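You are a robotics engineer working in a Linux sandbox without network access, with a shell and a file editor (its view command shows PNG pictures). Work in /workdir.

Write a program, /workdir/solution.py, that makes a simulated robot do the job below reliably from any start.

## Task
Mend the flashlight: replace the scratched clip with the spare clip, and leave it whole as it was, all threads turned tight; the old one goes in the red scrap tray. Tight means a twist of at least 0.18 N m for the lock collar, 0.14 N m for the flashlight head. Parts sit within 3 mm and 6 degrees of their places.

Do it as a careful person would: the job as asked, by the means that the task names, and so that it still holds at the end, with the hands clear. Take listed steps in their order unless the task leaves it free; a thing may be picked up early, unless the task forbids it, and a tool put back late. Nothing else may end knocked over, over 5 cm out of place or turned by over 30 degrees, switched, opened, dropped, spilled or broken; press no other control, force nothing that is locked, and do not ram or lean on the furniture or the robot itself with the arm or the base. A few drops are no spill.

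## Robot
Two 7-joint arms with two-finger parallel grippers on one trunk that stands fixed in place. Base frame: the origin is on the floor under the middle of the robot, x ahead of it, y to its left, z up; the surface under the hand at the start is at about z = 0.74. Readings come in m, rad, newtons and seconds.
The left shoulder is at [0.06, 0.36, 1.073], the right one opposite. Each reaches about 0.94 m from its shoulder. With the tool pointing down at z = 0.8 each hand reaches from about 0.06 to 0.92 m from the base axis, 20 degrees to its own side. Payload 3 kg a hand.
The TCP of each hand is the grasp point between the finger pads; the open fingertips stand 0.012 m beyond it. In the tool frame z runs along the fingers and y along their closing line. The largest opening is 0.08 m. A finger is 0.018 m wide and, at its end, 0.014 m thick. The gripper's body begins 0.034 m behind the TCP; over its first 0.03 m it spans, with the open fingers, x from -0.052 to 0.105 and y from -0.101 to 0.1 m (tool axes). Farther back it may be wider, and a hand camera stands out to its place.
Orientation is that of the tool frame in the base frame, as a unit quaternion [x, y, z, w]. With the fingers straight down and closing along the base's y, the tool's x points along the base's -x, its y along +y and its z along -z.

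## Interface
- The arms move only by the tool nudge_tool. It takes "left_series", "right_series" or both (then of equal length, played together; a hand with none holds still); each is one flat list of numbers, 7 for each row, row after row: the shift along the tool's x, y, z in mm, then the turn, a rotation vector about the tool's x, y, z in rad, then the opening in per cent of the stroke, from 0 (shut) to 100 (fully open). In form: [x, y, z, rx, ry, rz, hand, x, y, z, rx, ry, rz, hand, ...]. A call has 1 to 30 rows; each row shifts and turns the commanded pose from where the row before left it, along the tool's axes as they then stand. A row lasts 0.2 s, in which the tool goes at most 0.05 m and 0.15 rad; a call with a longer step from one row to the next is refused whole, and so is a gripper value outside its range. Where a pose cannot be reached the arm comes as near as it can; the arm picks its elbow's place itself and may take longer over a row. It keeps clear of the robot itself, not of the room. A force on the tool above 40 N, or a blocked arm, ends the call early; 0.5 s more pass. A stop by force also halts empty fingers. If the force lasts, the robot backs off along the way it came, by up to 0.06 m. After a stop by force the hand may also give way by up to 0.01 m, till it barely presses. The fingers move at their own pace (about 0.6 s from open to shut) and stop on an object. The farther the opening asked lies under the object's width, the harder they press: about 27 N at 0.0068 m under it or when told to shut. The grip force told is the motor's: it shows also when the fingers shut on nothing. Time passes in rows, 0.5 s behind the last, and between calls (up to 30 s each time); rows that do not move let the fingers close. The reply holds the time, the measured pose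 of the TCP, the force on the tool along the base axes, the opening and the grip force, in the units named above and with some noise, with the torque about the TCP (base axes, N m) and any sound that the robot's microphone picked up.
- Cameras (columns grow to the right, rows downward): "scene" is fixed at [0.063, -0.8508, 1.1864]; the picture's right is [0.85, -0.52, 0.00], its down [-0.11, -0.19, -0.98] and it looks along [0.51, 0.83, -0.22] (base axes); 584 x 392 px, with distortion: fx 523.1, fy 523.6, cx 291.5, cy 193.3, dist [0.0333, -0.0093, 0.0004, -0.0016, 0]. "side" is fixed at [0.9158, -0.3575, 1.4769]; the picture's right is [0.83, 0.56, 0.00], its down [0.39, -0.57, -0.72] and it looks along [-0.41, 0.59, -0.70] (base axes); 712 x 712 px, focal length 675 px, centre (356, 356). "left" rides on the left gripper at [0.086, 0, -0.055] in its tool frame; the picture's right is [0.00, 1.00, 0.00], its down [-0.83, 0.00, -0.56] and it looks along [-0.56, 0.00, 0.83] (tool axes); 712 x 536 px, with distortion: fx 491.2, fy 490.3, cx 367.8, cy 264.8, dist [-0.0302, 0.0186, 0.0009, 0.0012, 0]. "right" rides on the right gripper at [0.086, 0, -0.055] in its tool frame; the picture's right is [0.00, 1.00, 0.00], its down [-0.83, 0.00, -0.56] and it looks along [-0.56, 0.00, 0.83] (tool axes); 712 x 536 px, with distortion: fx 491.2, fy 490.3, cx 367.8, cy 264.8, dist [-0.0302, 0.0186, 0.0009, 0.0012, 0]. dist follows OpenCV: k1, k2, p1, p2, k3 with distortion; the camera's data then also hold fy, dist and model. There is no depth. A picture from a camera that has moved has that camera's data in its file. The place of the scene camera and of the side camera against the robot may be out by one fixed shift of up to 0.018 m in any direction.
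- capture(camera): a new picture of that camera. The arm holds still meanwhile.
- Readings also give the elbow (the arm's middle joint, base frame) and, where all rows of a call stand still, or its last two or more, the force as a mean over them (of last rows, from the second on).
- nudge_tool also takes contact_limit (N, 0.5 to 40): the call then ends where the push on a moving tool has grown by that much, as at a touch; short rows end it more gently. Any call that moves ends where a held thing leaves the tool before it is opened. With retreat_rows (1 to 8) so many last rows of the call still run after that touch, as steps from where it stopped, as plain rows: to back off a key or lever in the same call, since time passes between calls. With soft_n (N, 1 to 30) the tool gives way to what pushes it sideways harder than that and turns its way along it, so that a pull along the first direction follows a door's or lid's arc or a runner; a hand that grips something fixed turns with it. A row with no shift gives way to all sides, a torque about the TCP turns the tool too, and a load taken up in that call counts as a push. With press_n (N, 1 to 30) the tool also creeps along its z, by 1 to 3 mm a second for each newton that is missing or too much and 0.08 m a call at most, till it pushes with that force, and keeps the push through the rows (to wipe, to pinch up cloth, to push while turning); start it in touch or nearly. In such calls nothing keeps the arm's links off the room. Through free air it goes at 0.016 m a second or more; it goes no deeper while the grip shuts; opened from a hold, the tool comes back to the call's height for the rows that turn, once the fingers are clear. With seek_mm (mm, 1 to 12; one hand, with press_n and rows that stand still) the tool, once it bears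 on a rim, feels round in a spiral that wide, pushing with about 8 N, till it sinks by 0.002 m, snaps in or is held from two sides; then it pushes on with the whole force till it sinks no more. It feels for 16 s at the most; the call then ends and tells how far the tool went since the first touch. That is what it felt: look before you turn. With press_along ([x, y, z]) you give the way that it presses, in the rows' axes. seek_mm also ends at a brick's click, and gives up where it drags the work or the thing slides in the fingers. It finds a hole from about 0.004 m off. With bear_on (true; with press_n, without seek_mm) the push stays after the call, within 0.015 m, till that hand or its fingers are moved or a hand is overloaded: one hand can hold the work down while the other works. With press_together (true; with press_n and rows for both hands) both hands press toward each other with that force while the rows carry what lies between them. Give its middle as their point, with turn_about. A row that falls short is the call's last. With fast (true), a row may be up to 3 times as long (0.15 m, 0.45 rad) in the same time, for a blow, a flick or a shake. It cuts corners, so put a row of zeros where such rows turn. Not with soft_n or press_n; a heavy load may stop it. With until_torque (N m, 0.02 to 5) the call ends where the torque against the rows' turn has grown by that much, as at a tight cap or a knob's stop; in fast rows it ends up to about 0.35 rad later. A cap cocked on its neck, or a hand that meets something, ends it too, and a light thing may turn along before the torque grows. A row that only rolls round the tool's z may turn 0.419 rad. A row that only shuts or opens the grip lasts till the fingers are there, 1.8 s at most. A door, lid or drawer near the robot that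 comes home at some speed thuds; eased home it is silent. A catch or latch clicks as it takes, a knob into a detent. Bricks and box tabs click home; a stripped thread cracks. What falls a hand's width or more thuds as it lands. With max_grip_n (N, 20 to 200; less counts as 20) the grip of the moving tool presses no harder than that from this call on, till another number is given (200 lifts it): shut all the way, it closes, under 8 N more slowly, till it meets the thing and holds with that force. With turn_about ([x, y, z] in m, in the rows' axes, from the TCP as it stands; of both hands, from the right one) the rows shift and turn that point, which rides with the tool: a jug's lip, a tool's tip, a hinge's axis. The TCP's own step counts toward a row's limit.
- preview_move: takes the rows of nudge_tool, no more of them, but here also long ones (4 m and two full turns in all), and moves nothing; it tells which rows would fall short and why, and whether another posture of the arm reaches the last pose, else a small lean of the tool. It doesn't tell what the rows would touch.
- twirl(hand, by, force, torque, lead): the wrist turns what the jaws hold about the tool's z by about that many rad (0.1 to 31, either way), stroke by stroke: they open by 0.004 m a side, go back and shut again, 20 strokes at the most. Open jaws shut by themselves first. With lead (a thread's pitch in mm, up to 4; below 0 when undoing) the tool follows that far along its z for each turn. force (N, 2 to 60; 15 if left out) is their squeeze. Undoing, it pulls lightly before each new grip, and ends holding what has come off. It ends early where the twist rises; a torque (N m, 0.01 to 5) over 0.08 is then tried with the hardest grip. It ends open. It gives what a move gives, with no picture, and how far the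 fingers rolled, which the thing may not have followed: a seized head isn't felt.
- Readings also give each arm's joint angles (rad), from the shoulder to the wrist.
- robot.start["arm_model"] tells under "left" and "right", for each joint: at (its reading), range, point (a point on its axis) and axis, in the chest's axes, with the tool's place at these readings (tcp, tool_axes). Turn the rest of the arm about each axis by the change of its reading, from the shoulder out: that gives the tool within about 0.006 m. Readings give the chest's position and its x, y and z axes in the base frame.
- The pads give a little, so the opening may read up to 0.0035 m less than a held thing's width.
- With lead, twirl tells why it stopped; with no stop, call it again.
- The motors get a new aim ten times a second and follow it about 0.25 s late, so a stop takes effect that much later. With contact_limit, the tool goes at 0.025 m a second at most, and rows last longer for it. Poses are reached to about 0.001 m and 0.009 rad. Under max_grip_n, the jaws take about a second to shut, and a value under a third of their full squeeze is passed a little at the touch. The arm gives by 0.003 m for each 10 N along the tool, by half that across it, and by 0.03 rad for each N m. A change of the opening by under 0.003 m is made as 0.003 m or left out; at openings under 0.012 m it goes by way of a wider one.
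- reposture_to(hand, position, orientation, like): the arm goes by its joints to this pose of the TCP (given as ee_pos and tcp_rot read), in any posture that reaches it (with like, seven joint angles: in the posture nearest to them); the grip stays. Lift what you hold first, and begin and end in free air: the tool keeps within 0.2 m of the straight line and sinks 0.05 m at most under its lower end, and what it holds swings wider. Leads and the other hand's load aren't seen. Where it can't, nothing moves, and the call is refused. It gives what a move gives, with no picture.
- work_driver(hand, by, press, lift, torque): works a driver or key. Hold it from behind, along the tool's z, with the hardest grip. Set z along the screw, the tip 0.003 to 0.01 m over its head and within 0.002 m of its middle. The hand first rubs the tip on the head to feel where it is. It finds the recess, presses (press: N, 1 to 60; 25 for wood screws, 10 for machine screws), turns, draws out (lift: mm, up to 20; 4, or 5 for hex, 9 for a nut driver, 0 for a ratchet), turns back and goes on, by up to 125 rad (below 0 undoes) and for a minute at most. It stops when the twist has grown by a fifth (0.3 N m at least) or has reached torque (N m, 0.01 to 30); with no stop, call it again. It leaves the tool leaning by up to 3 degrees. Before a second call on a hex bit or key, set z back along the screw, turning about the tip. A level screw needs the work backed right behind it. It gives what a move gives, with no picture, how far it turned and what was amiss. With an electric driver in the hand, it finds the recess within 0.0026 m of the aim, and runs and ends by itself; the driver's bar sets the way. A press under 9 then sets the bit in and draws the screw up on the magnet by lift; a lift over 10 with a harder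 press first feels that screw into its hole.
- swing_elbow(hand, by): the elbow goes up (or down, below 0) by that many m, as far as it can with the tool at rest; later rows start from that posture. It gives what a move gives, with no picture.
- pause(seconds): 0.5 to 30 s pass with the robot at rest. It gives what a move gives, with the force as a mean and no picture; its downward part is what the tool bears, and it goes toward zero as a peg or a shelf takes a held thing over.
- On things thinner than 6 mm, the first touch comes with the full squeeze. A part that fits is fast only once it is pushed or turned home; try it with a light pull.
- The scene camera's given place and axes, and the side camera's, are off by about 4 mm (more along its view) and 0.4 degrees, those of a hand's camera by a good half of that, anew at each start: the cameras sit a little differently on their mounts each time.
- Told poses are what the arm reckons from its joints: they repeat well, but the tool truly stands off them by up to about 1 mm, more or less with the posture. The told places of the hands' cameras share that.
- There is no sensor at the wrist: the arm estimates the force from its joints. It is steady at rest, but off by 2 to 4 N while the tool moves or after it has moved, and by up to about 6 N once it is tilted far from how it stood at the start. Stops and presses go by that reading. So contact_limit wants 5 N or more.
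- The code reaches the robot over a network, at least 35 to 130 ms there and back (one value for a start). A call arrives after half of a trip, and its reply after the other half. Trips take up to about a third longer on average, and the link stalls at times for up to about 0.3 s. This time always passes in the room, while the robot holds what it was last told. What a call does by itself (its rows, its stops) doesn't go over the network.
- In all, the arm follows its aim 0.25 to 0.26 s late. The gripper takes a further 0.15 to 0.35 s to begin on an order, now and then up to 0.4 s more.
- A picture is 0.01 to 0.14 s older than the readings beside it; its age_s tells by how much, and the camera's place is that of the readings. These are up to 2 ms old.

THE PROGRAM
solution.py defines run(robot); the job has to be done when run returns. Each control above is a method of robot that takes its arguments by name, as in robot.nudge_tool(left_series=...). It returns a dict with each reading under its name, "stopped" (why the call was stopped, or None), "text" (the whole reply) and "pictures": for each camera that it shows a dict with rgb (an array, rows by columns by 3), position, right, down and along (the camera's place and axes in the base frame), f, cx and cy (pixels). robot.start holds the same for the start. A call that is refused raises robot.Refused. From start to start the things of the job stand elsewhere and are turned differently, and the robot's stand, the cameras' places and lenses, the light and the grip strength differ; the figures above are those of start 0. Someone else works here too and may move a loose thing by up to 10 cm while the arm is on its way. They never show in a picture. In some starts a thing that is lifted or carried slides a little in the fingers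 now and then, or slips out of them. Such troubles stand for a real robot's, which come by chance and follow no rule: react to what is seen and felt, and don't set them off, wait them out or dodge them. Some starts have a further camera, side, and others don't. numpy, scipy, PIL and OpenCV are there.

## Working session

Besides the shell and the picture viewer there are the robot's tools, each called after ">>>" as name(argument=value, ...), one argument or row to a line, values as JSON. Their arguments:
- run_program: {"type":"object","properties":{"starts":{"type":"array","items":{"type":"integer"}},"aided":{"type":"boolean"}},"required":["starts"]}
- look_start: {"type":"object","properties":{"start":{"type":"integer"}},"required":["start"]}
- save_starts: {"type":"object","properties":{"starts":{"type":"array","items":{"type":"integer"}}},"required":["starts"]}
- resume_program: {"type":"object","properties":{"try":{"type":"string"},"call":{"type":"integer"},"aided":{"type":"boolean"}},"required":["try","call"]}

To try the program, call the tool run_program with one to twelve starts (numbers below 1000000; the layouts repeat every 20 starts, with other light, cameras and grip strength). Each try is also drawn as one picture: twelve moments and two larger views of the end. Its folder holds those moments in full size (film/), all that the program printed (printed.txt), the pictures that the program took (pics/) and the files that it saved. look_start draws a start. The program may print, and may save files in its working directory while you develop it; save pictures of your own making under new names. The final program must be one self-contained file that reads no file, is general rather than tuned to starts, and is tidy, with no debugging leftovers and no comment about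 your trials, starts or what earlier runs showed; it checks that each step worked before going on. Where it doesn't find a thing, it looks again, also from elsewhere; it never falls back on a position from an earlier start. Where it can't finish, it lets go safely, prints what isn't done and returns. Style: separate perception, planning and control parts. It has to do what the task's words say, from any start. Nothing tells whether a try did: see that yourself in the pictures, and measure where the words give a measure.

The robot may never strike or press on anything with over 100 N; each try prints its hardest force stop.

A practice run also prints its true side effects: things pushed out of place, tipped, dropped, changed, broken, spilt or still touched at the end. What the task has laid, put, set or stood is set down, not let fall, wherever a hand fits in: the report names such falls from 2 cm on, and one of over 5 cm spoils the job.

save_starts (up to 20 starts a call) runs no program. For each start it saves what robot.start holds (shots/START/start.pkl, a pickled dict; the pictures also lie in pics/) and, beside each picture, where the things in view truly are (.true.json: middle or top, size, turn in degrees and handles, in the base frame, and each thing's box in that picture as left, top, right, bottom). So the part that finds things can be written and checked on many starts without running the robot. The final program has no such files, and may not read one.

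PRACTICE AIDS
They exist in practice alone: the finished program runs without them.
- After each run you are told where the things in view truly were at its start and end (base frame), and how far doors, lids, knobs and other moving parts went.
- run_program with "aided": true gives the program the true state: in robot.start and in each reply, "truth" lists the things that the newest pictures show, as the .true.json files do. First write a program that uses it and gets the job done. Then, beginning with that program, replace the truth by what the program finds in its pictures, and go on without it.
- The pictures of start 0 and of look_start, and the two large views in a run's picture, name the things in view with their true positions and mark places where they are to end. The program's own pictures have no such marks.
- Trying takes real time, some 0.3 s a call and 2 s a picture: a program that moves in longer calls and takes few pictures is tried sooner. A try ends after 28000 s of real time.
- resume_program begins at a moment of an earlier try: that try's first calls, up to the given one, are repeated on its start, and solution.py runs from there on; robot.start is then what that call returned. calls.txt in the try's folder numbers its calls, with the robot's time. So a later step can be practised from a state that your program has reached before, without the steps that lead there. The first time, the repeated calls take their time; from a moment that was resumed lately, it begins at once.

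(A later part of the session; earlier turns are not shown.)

```bash
cd /workdir; cat src/50_plan.py src/60_arm.py
```

```text
# ======================================================================================
# Planning
# ======================================================================================

WRIST_RANGE = (-3.55, 1.95)
FINGERTIP = 0.0123
FINGER_ROOM = 0.007
HOVER = 0.045
CARD_LEAN = np.radians(28)


class Block:
    """A box with round upright corners, standing on its origin, that the hand keeps clear of."""

    def __init__(self, where, half_x, half_y, height, corner=0.0):
        self.into = inverse(where @ pose(height / 2 * UP))
        self.half = np.array([half_x - corner, half_y - corner, height / 2])
        self.corner = corner

    def distance(self, points):
        beyond = np.abs(apply(self.into, points)) - self.half
        x, y, z = np.maximum(beyond, 0).T
        across = np.hypot(x, y) + np.minimum(beyond[:, :2].max(1), 0) - self.corner
        return np.min(np.hypot(np.maximum(across, 0), z) + np.minimum(np.maximum(across, beyond[:, 2]), 0))


def post(xy, radius, top):
    return Block(upright(xy, BENCH), radius, radius, top - BENCH, radius)


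def obstacles(scene, without=()):
    """Blocks round all known things; without names parts, or places whose post is left out."""
    blocks = [Block(scene.fixture, 0.032, 0.032, 0.026), Block(scene.fixture, 0.012, 0.054, 0.008)]
    if "flashlight" not in without:
        blocks += [post(scene.axis, 0.02, BENCH + 0.105), post(scene.axis, 0.013, NECK_TOP)]
        blocks += [post(scene.axis, 0.022, part.seat + part.height) for part in scene.stack()]
    if scene.peg is not None:
        blocks.append(Block(scene.peg, 0.03, 0.03, 0.01))
        if "peg" not in without:
            blocks.append(post(scene.peg[:, 3], 0.02, PEG_SEAT + 0.007))
    if scene.tray is not None:
        for side in (-1, 1):
            blocks += [Block(scene.tray @ pose((0.059 * side, 0, 0)), 0.008, 0.045, 0.025),
                       Block(scene.tray @ pose((0, 0.049 * side, 0)), 0.055, 0.008, 0.025)]
    if scene.card is not None:
        leaning = scene.card @ pose(rotation=rotation_about((0, CARD_LEAN, 0))) @ pose((0.05, 0, 0))
        blocks.append(Block(leaning, 0.05, 0.45, 0.31))
    for part in scene.parts:
        if part.place in ("bench", "tray") and part not in without:
            points = apply(part.where, part.body.points)
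            middle = (points.min(0) + points.max(0)) / 2
            blocks.append(post(middle, np.linalg.norm((points - middle)[:, :2], axis=1).max(), points[:, 2].max()))
    return blocks


def grid(xs, ys, zs):
    return np.stack(np.meshgrid(xs, ys, zs), -1).reshape(-1, 3) * MM


HAND_BODY = np.vstack([
    grid(np.linspace(-52, 105, 12), np.linspace(-101, 101, 15), [-34]),
    grid([-52, 105], np.linspace(-101, 101, 15), [-49, -64, -80]),
    grid([-60], np.linspace(-45, 45, 7), np.linspace(-95, -260, 10)),
])


def hand_points(gap, load=None, grasp=None):
    """Points on the outside of the hand, and of what it holds, in the tool frame."""
    half = gap / 2 / MM
    points = [HAND_BODY]
    for z, outside in ((FINGERTIP / MM, 14), (5, 16), (-2, 17), (-9, 18), (-17, 21), (-25, 25)):
        points.append(grid([-9, -3, 3, 9], np.outer((-1, 1), (half, half + 7, half + outside)).ravel(), [z]))
    if load is not None:
        points.append(apply(inverse(grasp), load.body.points[::7]))
    return np.vstack(points)


def clearance(tool, points, blocks):
    placed = apply(tool, points)
    return min(block.distance(placed) for block in blocks)


def wrist_roll(arm, tool):
    """About what the arm's last joint reads at this pose of the tool."""
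    middle = np.mean(WRIST_RANGE)
    return middle + wrap(arm.handedness * (tool_yaw(tool) - heading(tool[:3, 3] - arm.shoulder)) - middle)


def yaw_for_roll(arm, xy, roll):
    return heading(np.subtract(xy[:2], arm.shoulder[:2])) + arm.handedness * roll


def stretch(arm, tool):
    """Distance from the shoulder to the middle of the wrist."""
    flange = tool[:3, 3] - 0.207 * tool[:3, 2] - arm.shoulder
    axial = flange @ tool[:3, 2]
    return np.hypot(axial, np.linalg.norm(flange - axial * tool[:3, 2]) - 0.088)


def viewpoint(arm, tool, point, blocks):
    """A pose to look at a point from, swung toward the shoulder and raised as far as is needed."""
    axis = np.r_[direction(heading(point - arm.shoulder) - np.pi / 2), 0]
    for _ in range(60):
        if stretch(arm, tool) > 0.69:
            tool = swung(tool, point, 0.02 * axis)
        elif clearance(tool, hand_points(arm.gap), blocks) < 0.016:
            tool = raised(tool, 0.005)
        else:
            return tool
    raise Trouble("the hand finds no place to look from")


def effort(arm, tool, points, blocks, lift=0.08):
    """0 for a pose that is easy and roomy, more near any limit, infinite beyond one."""
    reach = max(stretch(arm, tool), stretch(arm, raised(tool, lift)))
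    roll = wrist_roll(arm, tool)
    spare_roll = min(roll - WRIST_RANGE[0], WRIST_RANGE[1] - roll)
    if reach > 0.711 or spare_roll < 0.12:
        return np.inf
    room = clearance(tool, points, blocks)
    if room < 0.001:
        return np.inf
    return 4 * ramp(reach, 0.685, 0.711) ** 2 + 2 * ramp(spare_roll, 0.5, 0.1) + 5 * ramp(room, 0.02, 0) ** 2


def path_between(arm, start, end, step, turn):
    """Poses along a straight line; the tool rolls the way round that the wrist allows."""
    normal = np.cross(start[:3, 2], end[:3, 2])
    lean = normal / np.sinc(np.arctan2(np.linalg.norm(normal), start[:3, 2] @ end[:3, 2]) / np.pi)
    roll = arm.handedness * (wrist_roll(arm, start) - wrist_roll(arm, end))
    roll += wrap(heading(end[:3, 0] @ rotation_about(lean) @ start[:3, :3]) - roll)
    shift = end[:3, 3] - start[:3, 3]
    rows = max(np.linalg.norm(shift) / step, np.hypot(roll, np.linalg.norm(lean)) / turn)
    return [moved(start, share * np.r_[shift, lean]) @ upright((0, 0), 0, share * roll)
            for share in spaced(0, rows + 1e-9, 1) / (rows + 1e-9)]


def route(arm, end, points, blocks):
    """Waypoints that take the hand to a pose over whatever stands in the way."""
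    start = arm.tool
    for height in np.arange(min(start[2, 3], end[2, 3]), 1.15, 0.01):
        first, last = (raised(tool, max(height - tool[2, 3], 0)) for tool in (start, end))
        path = [first] + path_between(arm, first, last, 0.015, 0.15)
        if all(clearance(tool, points, blocks) > 0.014 for tool in path):
            return [first, last, end]
    raise Trouble("there is no free way for the hand")


def grasps(part):
    """Poses of the tool in a part's frame that can hold it, each with how little it is liked."""
    yaws = range(0, 360, 15) if part.is_round else part.yaws
    for rank, yaw in enumerate(np.radians(yaws)):
        for lean in np.radians(part.leans):
            height = part.tips + FINGERTIP * np.cos(lean) + 0.009 * abs(np.sin(lean))
            dislike = 3 * abs(lean - np.radians(part.leans[0])) + (0 if part.is_round else 0.15 * rank)
            yield tool_pose(height * UP, yaw, lean), dislike


def best_place(arm, scene, part, grasp, goal, options):
    """Of (pose, dislike) options for a held part, the pose that suits the arm best, and its cost."""
    points = hand_points(part.width + 2 * FINGER_ROOM, part, grasp)
    blocks = obstacles(scene, (part, goal))
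    best, least = None, np.inf
    for where, dislike in sorted(options, key=lambda option: option[1]):
        if dislike < least:
            cost = dislike + effort(arm, where @ grasp, points, blocks)
            if cost < least:
                best, least = where, cost
    return best, least


def places(scene, part, goal):
    """Poses that a part may be given on the flashlight or in the tray, with dislikes."""
    if goal == "tray":
        options = []
        for steeper, drop, dislike in ((0, 0, 0), (0.2, 0, 0.7), (0.35, 0, 2), (0.35, 0.02, 9)):
            lying = resting(part.body, rotation_about((0, CLIP_LYING - steeper, 0)), TRAY_FLOOR - BENCH + drop)
            options += [(scene.tray @ pose((x, y, 0)) @ rest, dislike + 20 * np.hypot(x, y))
                        for rest in turned(lying, 24)
                        for x, y in ((0, 0), (0.012, 0), (-0.012, 0), (0, 0.008), (0, -0.008))]
        return options
    seat = part.seated(scene.axis)
    if part is scene.top:
        return [(seat @ spin, 0.0) for spin in turned(np.eye(4), 24)]
    return [(moved(seat, (0, 0, 0, 0, 0, np.radians(1.5))), 0.0)]


def parking_places(scene, part, taken=()):
    """Free places on the bench, away from everything that the hand still has to get at."""
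    others = [other.where[:2, 3] for other in scene.parts if other.place == "bench" and other is not part]
    stations = [thing[:2, 3] for thing in (scene.tray, scene.peg) if thing is not None]
    options = []
    for radius in (0.11, 0.135, 0.16):
        for angle in np.radians(range(0, 360, 15)):
            xy = scene.axis + radius * direction(angle)
            nearest = min((distance(xy, other) for other in [*others, *taken]), default=1.0)
            if nearest > 0.065 and is_bare(scene.overview, xy, 0.035):
                dislike = 6 * radius + ramp(nearest, 0.1, 0.065)
                dislike += sum(2 * ramp(distance(xy, station), 0.2, 0.1) for station in stations)
                options += [(upright(xy, BENCH, yaw), dislike) for yaw in np.radians(range(0, 360, 20))]
    return options


def plan_pick(arms, scene, part, goal):
    """The arm and the grasp that suit both where a part lies and where it is to go."""
    points = hand_points(part.width + 2 * FINGER_ROOM)
    blocks = obstacles(scene, (part, part.place))
    options = []
    for rank, arm in enumerate(arms):
        for grasp, dislike in grasps(part):
            tool = part.where @ grasp
            swing = abs(wrist_roll(arm, tool) - wrist_roll(arm, arm.tool))
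            options.append((1.5 * rank + dislike + 0.1 * swing + effort(arm, tool, points, blocks), arm, grasp))
    best, least = None, np.inf
    for cost, arm, grasp in sorted(options, key=lambda option: option[0])[:40]:
        if cost < least and goal != "bench":
            cost += best_place(arm, scene, part, grasp, goal, places(scene, part, goal))[1]
        if cost < least:
            best, least = (arm, grasp), cost
    if best is None:
        raise Trouble(f"no hand can take the {part.name} to the {goal}")
    return best
# ======================================================================================
# Control: one arm
# ======================================================================================

CAMERA_MOUNT = pose((0.086, 0, -0.055), rotation_about((0, -0.5971, 0)) @ rotation_about(np.pi / 2 * UP))
FULL_OPENING = 0.08
ROW_TIME = 0.2
TOUCH = 6.0
SINKING_SPEED = 0.09
STILL = np.zeros(6)


class Arm:
    """Moves one hand and keeps its readings."""

    def __init__(self, robot, side):
        self.robot, self.side = robot, side
        self.reading = robot.start
        chest = pose(robot.start["chest position"], np.transpose(robot.start["chest axes"]))
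        self.shoulder = apply(chest, robot.start["arm_model"][side]["point"][0])
        self.handedness = 1 if side == "left" else -1
        self.mount, self.calibrated = CAMERA_MOUNT, False
        self.opening = self.gap

    @property
    def tool(self):
        rotation = Rotation.from_quat(self.reading[f"{self.side}_tcp_rot"]).as_matrix()
        return pose(self.reading[f"{self.side}_ee_pos"], rotation)

    @property
    def gap(self):
        return self.reading[f"{self.side}_finger_gap"]

    @property
    def twist(self):
        """The torque on the tool about the vertical; positive against tightening."""
        return self.reading[f"{self.side}_ft_torque"][2]

    def play(self, steps, **options):
        """Play rows of shift and turn along the tool's axes; tells why they were stopped, if so."""
        hand = np.clip(100 * self.opening / FULL_OPENING, 0, 100)
        for first in range(0, len(steps), 30):
            series = [float(value) for step in steps[first:first + 30]
                      for value in (*np.divide(step[:3], MM), *step[3:], hand)]
            self.reading = self.robot.nudge_tool(**{f"{self.side}_series": series}, **options)
            if self.reading["stopped"]:
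                break
        return self.reading["stopped"]

    def follow(self, path, rests=0, **options):
        """Go from where the tool stands through a list of closely spaced poses."""
        reached, steps = self.tool, []
        for target in path:
            change = inverse(reached) @ target
            steps.append(np.r_[change[:3, 3].round(4), rotation_vector(change).round(3)])
            reached = reached @ moved(np.eye(4), steps[-1])
        return self.play(steps + [STILL] * rests, **options)

    def go(self, *waypoints, speed=0.15):
        """Move through waypoints in free air and come to rest."""
        path = []
        for start, end in zip([self.tool, *waypoints], waypoints):
            pace = min(speed, SINKING_SPEED) if end[2, 3] < min(start[2, 3] - 0.005, 1.0) else speed
            path += path_between(self, start, end, pace * ROW_TIME, 0.13)
        stopped = self.follow(path, rests=2)
        if stopped:
            raise Trouble(f"the {self.side} arm was stopped: {stopped}")
        if distance(self.tool[:3, 3], waypoints[-1][:3, 3]) > 0.015:
            raise Trouble(f"the {self.side} arm fell short of its aim")

    def lift(self, height, speed=0.05):
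        self.go(raised(self.tool, height), speed=speed)

    def lower(self, depth, creep=0.0):
        """Go straight down, the last stretch at a creep, until something is felt; tells whether it was."""
        depths = [*spaced(0, depth - creep, 0.005), *(spaced(depth - creep, depth, 0.002) if creep else ())]
        return bool(self.follow([raised(self.tool, -step) for step in depths], contact_limit=TOUCH))

    def roll(self, angle, advance=0.0, **options):
        """Turn about the tool's axis, clockwise from above, and advance along it."""
        path = [self.tool @ upright((0, 0), advance * turn / angle, turn) for turn in spaced(0, angle, 0.4)]
        return self.follow(path, **options)

    def set_fingers(self, opening, **options):
        self.opening = opening
        self.play([STILL], **options)

    def look(self):
        picture = self.robot.capture(camera=self.side)["pictures"][self.side]
        tool = pose(self.tool[:3, 3], told_camera(picture)[:3, :3] @ CAMERA_MOUNT[:3, :3].T)
        return View(picture, tool @ self.mount, tool, self.gap)
```

```bash
cd /workdir; cat src/70_job.py
```

```text
# ======================================================================================
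# Control: the job
# ======================================================================================

ATTEMPTS = 6
STROKE_ROLLS = (-2.4, 0.74)
TIGHT_TWIST = 0.3
LEAST_TWIST = 0.22
FIRST_STATIONS = ((0, 0.57, 0.04), (0, 0.57, 0.35), (1, 0.57, -0.3), (1, 0.38, -0.1), (0, 0.38, 0.25))
SURVEY_STATIONS = ((-0.09, -0.03, 0), (-0.07, -0.2, 0), (-0.07, 0.12, 0), (-0.2, -0.03, 0),
                   (0, -0.16, 60), (0, 0.1, -60))


class Job:
    """Carries the parts about, checking each step and trying it again where it failed."""

    def __init__(self, robot):
        self.scene = Scene()
        self.arms = [Arm(robot, "left"), Arm(robot, "right")]
        self.arm = self.held = self.grasp = None

    # ---- Moving and looking ----

    def travel(self, target):
        if self.scene.fixture is None:
            waypoints = [raised(self.arm.tool, max(1.05 - self.arm.tool[2, 3], 0)), target]
        else:
            points = hand_points(self.arm.gap, self.held, self.grasp)
            waypoints = route(self.arm, target, points, obstacles(self.scene))
        self.arm.go(*waypoints, speed=0.12 if self.held else 0.2)

    def stand_aside(self):
        self.travel(tool_pose((0.4, 0.42 * self.arm.handedness, 1.12)))

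    def use(self, arm):
        if arm is not self.arm:
            self.stand_aside()
            self.arm = arm
        if self.scene.fixture is not None and not arm.calibrated:
            self.calibrate()

    def look(self):
        view = self.arm.look()
        if self.held:
            self.held.where = view.tool @ inverse(self.grasp)
        return view

    def look_down_on(self, point, yaw, height=0.055, lean=0.0):
        tool = tool_pose(point + height * UP, yaw, lean)
        self.travel(viewpoint(self.arm, tool, point, obstacles(self.scene)))
        return self.look()

    def look_round(self, rise=0.0):
        """Pictures of the flashlight from four sides."""
        summit = self.scene.summit()
        return [self.look_down_on(summit, yaw_for_roll(self.arm, summit, roll), height + rise)
                for roll, height in ((1.2, 0.07), (0, 0.035), (-1.2, 0.07), (-2.4, 0.035))]

    def overviews(self):
        """Pictures of the bench from high up, from one place after another."""
        for x, y, yaw in SURVEY_STATIONS:
            point = np.r_[self.scene.axis + (x, y), BENCH]
            yield self.look_down_on(point, np.radians(yaw), 0.375, -0.25)

    def find_flashlight(self):
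        self.arm = self.arms[1]
        for index, x, y in FIRST_STATIONS:
            self.use(self.arms[index])
            self.travel(tool_pose((x, y, 1.12), 0, -0.25))
            view = self.look()
            fixture = find_fixture(view)
            if fixture is not None:
                self.scene.fixture = fixture
                self.scene.set_axis(fixture[:, 3])
                self.scene.update(view)
                self.arms.sort(key=lambda arm: distance(arm.shoulder, fixture[:3, 3]))
                self.use(self.arms[0])
                return
        raise Trouble("the flashlight was not found")

    def calibrate(self):
        """Look at the flashlight from all round, to learn how the camera sits on the hand."""
        arm, scene = self.arm, self.scene
        for rise in (0.0, 0.02, 0.04):
            views = self.look_round(rise)
            crown, crown_pose = scene.crown()
            change, fixture, crown_pose, support = calibrate(views, scene.fixture, crown, crown_pose)
            if support > 0.65:
                arm.mount = arm.mount @ change
                for view in views:
                    view.camera = view.camera @ change
                scene.fixture = fixture
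                scene.set_axis(crown_pose[:, 3])
                if crown is BORE or scene.measure_headings(views):
                    arm.calibrated = True
                    return
        raise Trouble("the flashlight could not be measured")

    def survey(self, *wanted):
        """Look over the bench from high up, from further places until all that is wanted is seen."""
        missing = set(wanted)
        for view in self.overviews():
            missing -= set(self.scene.update(view))
            if not missing:
                return
        raise Trouble("something is not to be seen on the bench")

    def inspect(self, part, yaw):
        """Measure a part from close by, where it is believed to be."""
        scene = self.scene
        if part.place != "flashlight":
            summit = apply(part.where, part.body.points)[:, 2].max()
            for turn in (0, 0, 0.9, 0, -1.8, 0):
                view = self.look_down_on(np.array([*part.where[:2, 3], summit]), yaw + turn)
                if not scene.find_part(view, part):
                    raise Trouble(f"the {part.name} is no longer where it was")
                if part.place != "peg" or scene.measure_leg(view):
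                    return
                yaw = part_yaw(part.where)
            raise Trouble("the leg of the spare clip is not seen")
        view = self.look_down_on(scene.summit(), yaw)
        if not scene.measure_axis(view):
            raise Trouble("the flashlight does not look as it should")
        if part is not scene.old and part is not scene.top:
            where = scene.measure_seated(view, part)
            if where is None:
                part.place = "lost"
                raise Trouble(f"the {part.name} is not seen on the flashlight")
            part.where = where

    # ---- Taking ----

    def holds(self, part):
        return abs(self.arm.gap - part.width) < 0.004

    def close_on(self, part, grasp, **options):
        """Come down round a part and shut the fingers on it; returns the grasp as it turned out."""
        arm, target = self.arm, part.where @ grasp
        arm.opening = part.width + 2 * FINGER_ROOM
        self.travel(raised(target, HOVER))
        if arm.lower(arm.tool[2, 3] - target[2, 3] - 0.003):
            raise Trouble(f"the fingers met something on their way to the {part.name}")
        arm.go(target)
        arm.set_fingers(0, **options)
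        if not self.holds(part):
            raise Trouble(f"the fingers did not close on the {part.name}")
        in_hand = inverse(arm.tool) @ part.where
        return inverse(shifted(in_hand, (0, -in_hand[1, 3], 0)))

    def take(self, part, goal):
        scene = self.scene
        self.survey(*([part] if part.place in ("peg", "bench") else []), *([TRAY] if goal == "tray" else []))
        if part is scene.top and part.place == "flashlight":
            return self.unscrew()
        for _ in range(3):
            others = [arm for arm in self.arms if arm is not self.arm]
            arm, grasp = plan_pick([self.arm, *others], scene, part, goal)
            self.use(arm)
            expected = part.where
            self.inspect(part, part_yaw(expected) if part.place == "peg" else tool_yaw(expected @ grasp))
            if distance(part.where[:3, 3], expected[:3, 3]) < 0.01 and turn_between(part.where, expected) < 0.15:
                break
        else:
            raise Trouble(f"the {part.name} keeps changing its place")
        grasp = self.close_on(part, grasp, max_grip_n=200)
        if part.place == "flashlight" and not self.comes_off(part):
            part.tips += 0.0005
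            raise Trouble(f"the barrel rises with the {part.name}")
        clear = {"flashlight": NECK_TOP, "peg": PEG_SEAT + 0.007}.get(part.place, part.where[2, 3]) + 0.012
        self.held, self.grasp, part.place = part, grasp, "hand"
        arm.lift(clear - (arm.tool @ inverse(grasp))[2, 3])

    def comes_off(self, part):
        """Lift a part a little; if the loose barrel rises with it, set both down again."""
        before = self.look()
        self.arm.lift(0.008, speed=0.02)
        free = self.scene.barrel_stayed(before, self.look(), part)
        if not free:
            self.arm.lift(-0.008, speed=0.02)
        return free

    # ---- Putting ----

    def check_load(self):
        """Make sure that the part is still held, and see how it now sits in the fingers."""
        part = self.held
        if not self.holds(part):
            raise Trouble(f"the {part.name} slipped out")
        view = self.look()
        grasp, support = fit_grasp(view, part.details, self.grasp)
        if support > GOOD_FIT:
            self.grasp = grasp
            part.where = view.tool @ inverse(grasp)
        return view

    def land(self, where, place, short=0.003, beyond=0.006):
        """Lower the held part until it stands at its place, and let go."""
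        arm, part, target = self.arm, self.held, where @ self.grasp
        touched = arm.lower(arm.tool[2, 3] - target[2, 3] + beyond, beyond + 0.006)
        if not self.holds(part):
            raise Trouble(f"the {part.name} slipped out")
        if not touched and place != "tray":
            raise Trouble(f"nothing bears the {part.name}")
        if arm.tool[2, 3] - target[2, 3] > short:
            raise Trouble(f"the {part.name} met something above its place")
        part.where, part.place = arm.tool @ inverse(self.grasp), place
        self.held = None
        arm.set_fingers(arm.gap + 2 * FINGER_ROOM)
        arm.lift(HOVER, speed=0.08)

    def choose_place(self, goal, options):
        where, _ = best_place(self.arm, self.scene, self.held, self.grasp, goal, options)
        if where is None:
            raise Trouble(f"the hand finds no way to put the {self.held.name} on the {goal}")
        return where

    def put_on_bench(self, part):
        taken = []
        for _ in range(4):
            where = self.choose_place("bench", parking_places(self.scene, part, taken))
            self.travel(raised(where @ self.grasp, 0.06))
            view = self.check_load()
            if is_bare(view, where[:2, 3], 0.028, self.scene.covers(), least_seen=0.3):
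                self.travel(raised(where @ self.grasp, 0.04))
                return self.land(where, "bench", short=0.006)
            taken.append(where[:2, 3])
        raise Trouble("there is no free place on the bench")

    def put_in_tray(self, part):
        scene = self.scene
        for _ in range(4):
            expected = scene.tray
            where = self.choose_place("tray", places(scene, part, "tray"))
            self.travel(raised(where @ self.grasp, 0.09))
            if not scene.find_tray(self.check_load()):
                self.survey(TRAY)
            elif distance(scene.tray[:2, 3], expected[:2, 3]) < 0.004:
                self.travel(raised(where @ self.grasp, 0.05))
                return self.land(where, "tray", short=0.012, beyond=0.004)
        raise Trouble("the tray keeps changing its place")

    def put_on_flashlight(self, part):
        arm, scene = self.arm, self.scene
        where = self.choose_place("flashlight", places(scene, part, "flashlight"))
        over = raised(where, NECK_TOP - part.seat)
        hover = raised(over @ self.grasp, 0.065)
        aside = -0.025 * np.sign(hover[:3, 1] @ (hover[:3, 3] - arm.shoulder)) * hover[:3, 1]
        self.travel(shifted(hover, aside))
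        if not scene.measure_axis(self.check_load()):
            raise Trouble("the neck of the barrel is not seen")
        over[:2, 3] = where[:2, 3] = scene.axis
        arm.go(raised(over @ self.grasp, 0.065), raised(over @ self.grasp, 0.03), speed=0.08)
        if arm.lower(0.021):
            raise Trouble(f"the {part.name} met something above the neck")
        self.check_load()
        for height in (0.0055, 0.0025):
            arm.go(raised(over @ self.grasp, height))
        yaw = tool_yaw(arm.tool)
        self.land(raised(where, THREAD_LENGTH if part is scene.top else 0), "flashlight", short=0.0025)
        self.inspect(part, yaw)

    # ---- The thread ----

    def grip_top(self, undo, **options):
        """Take the top with the wrist wound up for a stroke."""
        top = self.scene.top
        roll = STROKE_ROLLS[(self.arm.handedness > 0) != undo]
        yaw = yaw_for_roll(self.arm, self.scene.axis, roll)
        self.inspect(top, yaw)
        self.close_on(top, tool_pose((top.tips + FINGERTIP) * UP, yaw - part_yaw(top.where)), **options)

    def regrip(self, angle, **options):
        """Let go of the top, roll the wrist by angle and take it again."""
        arm, top = self.arm, self.scene.top
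        arm.set_fingers(top.width + 2 * FINGER_ROOM)
        if arm.roll(angle):
            raise Trouble("the wrist was stopped")
        arm.set_fingers(0, **options)
        if not self.holds(top):
            raise Trouble("the fingers did not close on the top")

    def unscrew(self):
        arm, scene, top = self.arm, self.scene, self.scene.top
        self.grip_top(True, max_grip_n=200)
        for stroke in range(1, 17):
            if arm.roll(-np.pi, -THREAD_PITCH / 2):
                raise Trouble("the top does not turn")
            top.where = upright(scene.axis, top.seat + THREAD_LENGTH, tool_yaw(arm.tool))
            grasp = tool_pose((arm.tool[2, 3] - top.where[2, 3]) * UP)
            if stroke * THREAD_PITCH / 2 > THREAD_LENGTH * 1.1 and self.comes_off(top):
                self.held, self.grasp, top.place = top, grasp, "hand"
                arm.lift(0.012)
                return
            self.regrip(np.pi)
        raise Trouble("the top does not come off")

    def steady_twist(self):
        before = self.arm.twist
        self.arm.play([STILL])
        return (before + self.arm.twist) / 2

    def try_twist(self):
        """Creep on with the full grip, then let go: the twist that the top bore.

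        The reading's zero wanders as the arm moves, so only its drop on letting go is trusted.
        """
        arm = self.arm
        slack = arm.twist
        arm.set_fingers(0, max_grip_n=200)
        for _ in range(8):
            arm.roll(0.012)
            if arm.twist - slack > TIGHT_TWIST + 0.08:
                break
        loaded = self.steady_twist()
        arm.set_fingers(self.scene.top.width + 2 * FINGER_ROOM)
        return loaded - self.steady_twist()

    def tighten(self):
        """Tells whether the top is at the end of its thread and has borne the full twist there."""
        self.arm.set_fingers(self.scene.top.width + 2 * FINGER_ROOM)
        twists = [self.try_twist()]
        while len(twists) < 12 and np.mean(twists[-2:]) > 0.1:
            twists.append(self.try_twist())
            if len(twists) >= 3 and np.mean(twists[-3:]) > TIGHT_TWIST:
                return True
        return len(twists) == 12 and np.mean(twists[-6:]) > LEAST_TWIST

    def screw_on(self):
        arm, top = self.arm, self.scene.top
        self.grip_top(False, max_grip_n=22)
        for _ in range(14):
            start = tool_yaw(arm.tool)
            if arm.roll(np.pi, THREAD_PITCH / 2, until_torque=0.25) and self.tighten():
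                arm.lift(HOVER)
                top.where = top.seated(self.scene.axis)
                return
            self.regrip(-((start - tool_yaw(arm.tool) + 0.5) % (2 * np.pi) - 0.5), max_grip_n=22)
        raise Trouble("the top does not get tight")

    # ---- Whole steps ----

    def search(self, part):
        """Find a part that left the fingers."""
        part.place = "bench"
        self.survey(part)

    def arrived(self, part, goal):
        if part.place != goal or goal != "flashlight" or part is self.scene.top:
            return part.place == goal
        askew = 0 if part.is_round else abs(wrap(part_yaw(part.where) - part.home_yaw - np.radians(1.5)))
        return abs(part.where[2, 3] - part.seat) < 0.002 and askew < np.radians(3)

    def back_off(self):
        """After a step that failed: note a part that is gone, and rise clear."""
        arm = self.arm
        if self.held and not self.holds(self.held):
            self.held.place, self.held = "lost", None
        if not self.held:
            arm.set_fingers(min(max(arm.gap, 0.042) + 2 * FINGER_ROOM, 0.06))
        arm.lift(max(min(0.06, 1.0 - arm.tool[2, 3]), 0))
        if self.held:
            self.survey()

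    def move(self, part, goal):
        put = {"bench": self.put_on_bench, "tray": self.put_in_tray, "flashlight": self.put_on_flashlight}[goal]
        for _ in range(ATTEMPTS):
            try:
                if part.place == "lost":
                    self.search(part)
                if part.place != "hand" and not self.arrived(part, goal):
                    self.take(part, goal)
                if part.place == "hand":
                    put(part)
                if self.arrived(part, goal):
                    return
            except Trouble as trouble:
                print(f"Trying again: {trouble}.")
                self.back_off()
        raise Trouble(f"the {part.name} could not be put on the {goal}")

    def steps(self):
        scene = self.scene
        return [
            ("find the flashlight", self.find_flashlight),
            ("take off the top", lambda: self.move(scene.top, "bench")),
            ("take off the lanyard ring", lambda: self.move(scene.lanyard, "bench")),
            ("take off the grip ring", lambda: self.move(scene.grip, "bench")),
            ("lay the scratched clip in the tray", lambda: self.move(scene.old, "tray")),
            ("fit the spare clip", lambda: self.move(scene.spare, "flashlight")),
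            ("put back the grip ring", lambda: self.move(scene.grip, "flashlight")),
            ("put back the lanyard ring", lambda: self.move(scene.lanyard, "flashlight")),
            ("put back the top", lambda: self.move(scene.top, "flashlight")),
            ("screw the top tight", self.screw_on),
            ("look the work over", self.survey),
        ]


def run(robot):
    job = Job(robot)
    steps = job.steps()
    for index, (_, step) in enumerate(steps):
        try:
            step()
        except (Trouble, robot.Refused) as trouble:
            print(f"Stopped: {trouble}. Not done: {'; '.join(name for name, _ in steps[index:])}.")
            return
    print("The flashlight is mended.")
```

```bash
cd /workdir; cat tools/dbg.py tools/lib.py tools/drop.py tools/t18.py tools/ed.py tools/build.sh tools/t7.py; ls runs; df -h . | tail -1; nproc
```

```text
# ---- development logging ----
import pickle as _pickle, traceback as _tb, sys as _sys
_log=open('log.txt','w'); _n=[0]; _T={}; _job=[None]; _calls=[0]
def _w(*a): print(*a,file=_log,flush=True)
def _p(m): return '[%s] y%.1f t%.1f'%(' '.join('%.1f'%v for v in m[:3,3]*1000),np.degrees(part_yaw(m)),np.degrees(tilt(m)))
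def _t(m): return '[%s] y%.1f l%.1f'%(' '.join('%.1f'%v for v in m[:3,3]*1000),np.degrees(wrap(tool_yaw(m))),np.degrees(np.arccos(np.clip(-m[2,2],-1,1))))
def _who(): return '<'.join(f.name for f in _tb.extract_stack()[::-1] if f.name[0] not in '_<' and f.name not in('nudge_tool','go','play','follow','run','move','main','look'))[:50]
class _Robot:
    def __init__(s,r): s._r=r; s.start=r.start; s.Refused=r.Refused
    def nudge_tool(s,**k):
        r=s._r.nudge_tool(**k); _calls[0]+=1; side='left' if 'left_series' in k else 'right'
        m=pose(r[side+'_ee_pos'],Rotation.from_quat(r[side+'_tcp_rot']).as_matrix())
        extra=[l for l in r['text'].split('\n') if not l.startswith(('left','right','clock','chest','truth','stopped'))]
        _w('#%d t%.0f'%(_calls[0],r['clock']),side[0],_who(),_t(m),'gap%.1f'%(r[side+'_finger_gap']*1000),'G%.0f'%r[side+'_finger_force'],'Fz',r[side+'_ft_force'][2],'Tz',r[side+'_ft_torque'][2],'STOP '+r['stopped'].split(': ',1)[-1][:60] if r['stopped'] else '',extra or '')
        return r
    def capture(s,**k):
        r=s._r.capture(**k); _calls[0]+=1; _T.clear(); _T.update({t['name']:t for t in r.get('truth',[])}); s._pic=r['pictures'][k['camera']]; return r
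def _wrap(cls,name,show):
    f=getattr(cls,name) if not isinstance(cls,dict) else cls[name]
    def _g(*a,**k):
        r=f(*a,**k); _w('     ',name,show(r,*a)); return r
    setattr(cls,name,_g) if not isinstance(cls,dict) else cls.__setitem__(name,_g)
def _seen(view,arm):
    _n[0]+=1; j=_job[0]
    st={k:v for k,v in vars(j.scene).items() if isinstance(v,np.ndarray)}
    pic=dict(arm.robot._pic); pic['rgb']=cv2.imencode('.png',pic['rgb'])[1]
    _pickle.dump(dict(pic=pic,camera=view.camera,tool=view.tool,gap=view.gap,scene=st,parts=[(p.place,p.where,p.home_yaw) for p in j.scene.parts],grasp=j.grasp,truth=dict(_T)),open('v%03d.pkl'%_n[0],'wb'))
    return 'v%03d #%d %s '%(_n[0],_calls[0],_who())+'; '.join('%s %s y%s t%s'%(n,t['centre'],t['yaw'],t.get('tilt')) for n,t in _T.items() if j.held and 'centre' in t and (n==j.held.name or j.held.name=='top' and 'head' in n))
_wrap(Arm,'look',_seen)
_wrap(globals(),'fit_grasp',lambda r,v,p,g:'%s sup %.2f change mm %s deg %s -> %s'%(_job[0].held.name,r[1],((inverse(r[0])-inverse(g))[:3,3]*1000).round(1),np.degrees(rotation_vector(inverse(r[0])@g)).round(1),_p(v.tool@inverse(r[0]))))
_wrap(Scene,'measure_axis',lambda r,s,v:(r,(s.axis*1000).round(1)))
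_wrap(Scene,'measure_seated',lambda r,s,v,p:(p.name,r is not None and _p(r)))
_wrap(Scene,'measure_headings',lambda r,s,v:(r,np.degrees([s.lanyard.home_yaw,s.old.home_yaw]).round(1)))
_wrap(Scene,'find_part',lambda r,s,v,p:(p.name,r and _p(p.where)))
_wrap(Scene,'find_tray',lambda r,s,v:r and _p(s.tray))
_wrap(globals(),'calibrate',lambda r,*a:((r[0][:3,3]*1000).round(1),(rotation_vector(r[0])*1000).round(1),round(r[3],2)))
_wrap(globals(),'plan_pick',lambda r,a,s,p,g:(p.name,r[0].side,_t(r[1])))
_wrap(Job,'comes_off',lambda r,s,p:(p.name,r))
_wrap(Scene,'measure_leg',lambda r,s,v:(r,_p(s.spare.where)))
_wrap(Job,'try_twist',lambda r,*a:round(r,2))
_print=print
def print(*a,**k):
    _print(*a,**k)
    if 'file' not in k: _w('PRINT',*a)
_init=Job.__init__
def _i(s,r): _job[0]=s; _init(s,r)
Job.__init__=_i
_run=run
def run(robot): _run(_Robot(robot))
import glob,pickle,sys
sys.path.insert(0,'/workdir/tools')
exec(''.join(open(f).read() for f in sorted(glob.glob('/workdir/src/[1-9]*.py'))))
from mont import mont
from truth import truth
def draw(img,view,shape,where,hidden=(),col=(0,255,255),zoom=1):
    pts,px,n=outline(view,shape,where,hidden)
    for p in px: cv2.circle(img,tuple((((p+0.5)*zoom-0.5)*16).astype(int)),12,col,-1,shift=4)
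def bgr(view): return np.ascontiguousarray(view.raw[:,:,::-1]) if hasattr(view,'raw') else np.clip(view.rgb[:,:,::-1],0,255).astype(np.uint8)
from crop import crop
MOUNT=pose((0.086,0,-0.055),Rotation.from_matrix(np.column_stack([(0,1,0),(-0.8269,0,-0.5623),(-0.5623,0,0.8269)])).as_matrix())
I4=np.eye(4)
def V(f,side='left',fix=I4):
    d=pickle.load(open(f if f.endswith('pkl') else f'/workdir/runs/{f}.pkl','rb')); p=d['pictures'][side]
    tool=pose(d[side+'_ee_pos'],told_camera(p)[:3,:3]@MOUNT[:3,:3].T)
    v=View(p,tool@MOUNT@fix,tool,d[side+'_finger_gap']); v.raw=p['rgb']; v.d=d; return v
def overlay(v,items,half=120,centre=None,out=520):
    c=v.project(items[0][1][None,:3,3])[0] if centre is None else np.array(centre,float)
    im=crop(bgr(v),c[0],c[1],half,out); k=out/2/half
    for it in items:
        pts,px,n=outline(v,it[0],it[1],it[2] if len(it)>2 else ())
        for p in px: cv2.circle(im,tuple((((p-c)*k+out/2)*16).astype(int)),16,(0,255,255),-1,shift=4)
    return im
def D(s,run='012'): return pickle.load(open(f'/workdir/runs/{run}_start{s}/data.pkl','rb'))
def W(d,fix=I4):
    side=d['side']; p=d['pictures'][side]
    tool=pose(d[side+'_ee_pos'],told_camera(p)[:3,:3]@MOUNT[:3,:3].T)
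    v=View(p,tool@MOUNT@fix,tool,d[side+'_finger_gap']); v.raw=p['rgb']; v.d=d; return v
def L(run,n):
    """view and scene from a logged picture"""
    d=pickle.load(open(glob.glob(f'/workdir/runs/{run}*/v{n:03d}.pkl')[0],'rb')); p=dict(d['pic']); p['rgb']=cv2.imdecode(p['rgb'],1)
    v=View(p,d['camera'],d['tool'],d['gap']); v.raw=p['rgb']; v.d=d; sc=Scene()
    for k,x in d['scene'].items(): setattr(sc,k,x)
    for part,(pl,w,h) in zip(sc.parts,d['parts']): part.place,part.where,part.home_yaw=pl,w,h
    return v,sc
def views_before(name,pat):
    out=[]; n=None
    for l in open(glob.glob(f'/workdir/runs/{name}*')[0]+'/log.txt'):
        if ' look v' in l: n=int(l.split()[1][1:])
        if pat in l: out.append(n)
    return out
def sheet(ims,cols,f='/workdir/view/a.png'):
    ims=list(ims)
    while len(ims)%cols: ims.append(ims[0]*0)
    cv2.imwrite(f,np.vstack([np.hstack(ims[i:i+cols]) for i in range(0,len(ims),cols)]))
# ---- development: drop every part on its way and take pictures of it ----
def _run(robot):
    job=Job(robot); sc=job.scene; job.find_flashlight()
    rng=np.random.default_rng(int(abs(sc.axis[0]*1e7+sc.axis[1]*1e8))%100000)
    global THREAD_LENGTH
    orig=job.regrip; n=[0]
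    def regrip(*a,**k):
        n[0]+=1
        if n[0]==4: _w('NEG',job.comes_off(sc.top))
        orig(*a,**k)
    job.regrip=regrip
    for part in (sc.top,sc.lanyard,sc.grip,sc.old,sc.spare):
        try:
            job.take(part,'bench' if part is not sc.old else 'tray'); arm=job.arm
            where,_=best_place(arm,sc,part,job.grasp,'bench',[(raised(w,.06),d) for w,d in parking_places(sc,part)])
            h=rng.choice([.0,.03,.07]); share=rng.uniform(.35,1)
            t=raised(where@job.grasp,h+(.02 if part in (sc.old,sc.spare) else -.02))
            if part in (sc.old,sc.lanyard): t[:2,3]=sc.axis+share*(t[:2,3]-sc.axis); t[2,3]=max(t[2,3],.9 if share<.9 else 0)
            job.travel(t); arm.set_fingers(arm.gap+.003); arm.set_fingers(.056); job.held=None; part.place='lost'; arm.lift(.05)
            for k,v in zip(range(2),job.overviews()): sc.update(v)
            tr=_T.get('flashlight head' if part is sc.top else part.name); _w('DROP',part.name,round(t[2,3],3),tr)
            if tr and tr['centre'][2]>.73:
                p=np.array(tr['centre'])
                for roll in (0,-1.6): job.look_down_on(p,yaw_for_roll(arm,p,roll),.075); _w('CLOSE',part.name)
                part.place='bench'; part.where=upright(p,BENCH+(.056 if part in (sc.old,sc.spare) else 0))
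                sc.find_part=lambda v,p,f=Scene.find_part:p.place=='peg' and f(sc,v,p)
        except Trouble as e:
            print('trouble',e); job.held=None; part.place='lost'; job.arm.set_fingers(.056); job.arm.lift(.05)
from lib import *
ims=[]
G=lambda m:cv2.cvtColor((np.clip(m,0,1)*255).astype(np.uint8),cv2.COLOR_GRAY2BGR)
def odd(v):
    small=cv2.resize(np.clip(v.rgb,0,255).astype(np.uint8),None,fx=.25,fy=.25,interpolation=cv2.INTER_AREA)
    back=cv2.resize(cv2.medianBlur(small,31),tuple(v.size)).astype(np.float32)
    d=np.log(v.rgb+4)-np.log(back+4); m=d.mean(2); c=np.linalg.norm(d-m[...,None],axis=2)
    return m,c
for name,pn,tn in (('022_start6','top','flashlight head'),('022_start18','top','flashlight head'),('022_start10',)+('scratched clip',)*2,('022_start19',)+('scratched clip',)*2,('022_start3',)+('scratched clip',)*2):
    ns=views_before(name,'CLOSE '+pn)
    if not ns: continue
    for n in (ns[0]-2,ns[0]):
        v,sc=L(name,n); t=v.d['truth'].get(tn)
        if t is None: continue
        p=np.array(t['centre']); c=v.project(p[None])[0]; m,ch=odd(v)
        ims+=[crop(x,c[0],c[1],int(v.scale(p)*.08),200) for x in (bgr(v),G(v.colours['grey']),G(v.colours['black']),G(ramp(-m,.25,.6)+ramp(ch,.08,.2)))]
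sheet(ims,8)
def ed(name,*pairs):
    import glob
    f=glob.glob(f'/workdir/src/{name}*.py')[0]; s=open(f).read()
    for a,b in zip(pairs[::2],pairs[1::2]):
        assert s.count(a)==1,(s.count(a),a)
        s=s.replace(a,b)
    open(f,'w').write(s)
#!/bin/bash
# build.sh [extra files...] : concatenates src into solution.py
cd /workdir; python3 - "$@" <<'P'
import glob,sys
open('solution.py','w').write('\n\n\n'.join(open(f).read().strip('\n') for f in sorted(glob.glob('src/[1-9]*.py'))+sys.argv[1:])+'\n')
P
python3 -m py_compile solution.py && wc -l solution.py
from lib import *
import time
fixes=pickle.load(open('/workdir/view/fixes.pkl','rb'))
class FakeArm:
    def __init__(s,side): s.side=side; s.handedness=1 if side=='left' else -1; s.shoulder=np.array([.06,.36*s.handedness,1.073]); s.tool=tool_pose((.57,.04,1.12))
ims=[]
for s in range(10):
    d=D(s); print(s,list(d) if s==0 else '')
    v=W(d['over'],fixes[s]); sc=Scene(); t0=time.process_time()
    sc.fixture=find_fixture(v); sc.set_axis(sc.fixture[:,3]); seen=sc.update(v)
    print(' seen',[getattr(p,'name','tray') for p in seen],'card',None if sc.card is None else ((sc.card[:2,3]-sc.axis).round(3),round(np.degrees(part_yaw(sc.card)))),'%.1fs'%(time.process_time()-t0))
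    views=[W(d['cal%d'%i],fixes[s]) for i in range(4)]
    ch,fx,cp,sup=calibrate(views,sc.fixture,*sc.crown()); sc.set_axis(cp[:,3])
    for w in views: w.camera=w.camera@ch
    t0=time.process_time(); ok=sc.measure_headings(views); print(' head',ok,np.degrees([sc.lanyard.home_yaw,sc.old.home_yaw]).round(1),'%.1fs'%(time.process_time()-t0))
    arms=[FakeArm('left'),FakeArm('right')]; arms.sort(key=lambda a:distance(a.shoulder,sc.fixture[:3,3]))
    im=bgr(v).copy()
    for part,goal in ((sc.top,'bench'),(sc.lanyard,'bench'),(sc.grip,'bench'),(sc.old,'tray'),(sc.spare,'flashlight'),(sc.grip,'flashlight'),(sc.lanyard,'flashlight'),(sc.top,'flashlight')):
        t0=time.process_time()
        try:
            arm,g=plan_pick(arms,sc,part,goal); part.place='hand'
            opts=parking_places(sc,part) if goal=='bench' else places(sc,part,goal)
            w,c=best_place(arm,sc,part,g,goal,opts)
            print('  ',part.name,goal,arm.side,'yaw %.0f lean %.0f'%(np.degrees(wrap(tool_yaw(g))),np.degrees(np.arccos(-g[2,2]))),None if w is None else (w[:2,3]-sc.axis).round(3),'cost %.2f'%c,'%.1fs'%(time.process_time()-t0))
            part.where=w; part.place=goal
            if goal!='flashlight': draw(im,v,part.body,w)
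        except Trouble as e: print('  ',e); part.place=goal; part.where=part.seated(sc.axis)
    if sc.card is not None:
        a,b=v.project(apply(sc.card,[(0,-.2,0),(0,.2,0)])).astype(int); cv2.line(im,tuple(a),tuple(b),(255,0,255),2)
    ims.append(cv2.resize(im,None,fx=.5,fy=.5,interpolation=cv2.INTER_AREA))
cv2.imwrite('/workdir/view/t7.png',np.vstack([np.hstack(ims[:5]),np.hstack(ims[5:])]))
002_start3
003_start0
004_start0
005_start0
005_start1
005_start2
005_start20
005_start4
005_start40
005_start5
005_start6
006_start0
007_start0
008_start0
009_start0
010_start0
011_start0
012_start0
012_start1
012_start2
012_start3
012_start4
012_start5
012_start6
012_start7
012_start8
012_start9
013_start0
014_start0
015_start0
016_start0
016_start1
017_start0
018_start0
019_start0
019_start1
020_start0
020_start2
020_start3
020_start4
020_start5
020_start6
021_start10
021_start11
021_start12
021_start13
021_start14
021_start15
021_start17
021_start2
021_start6
021_start7
021_start8
021_start9
022_start1
022_start10
022_start13
022_start16
022_start18
022_start19
022_start3
022_start6
/dev/vda        252G  3.3G   78G   5% /
2
```

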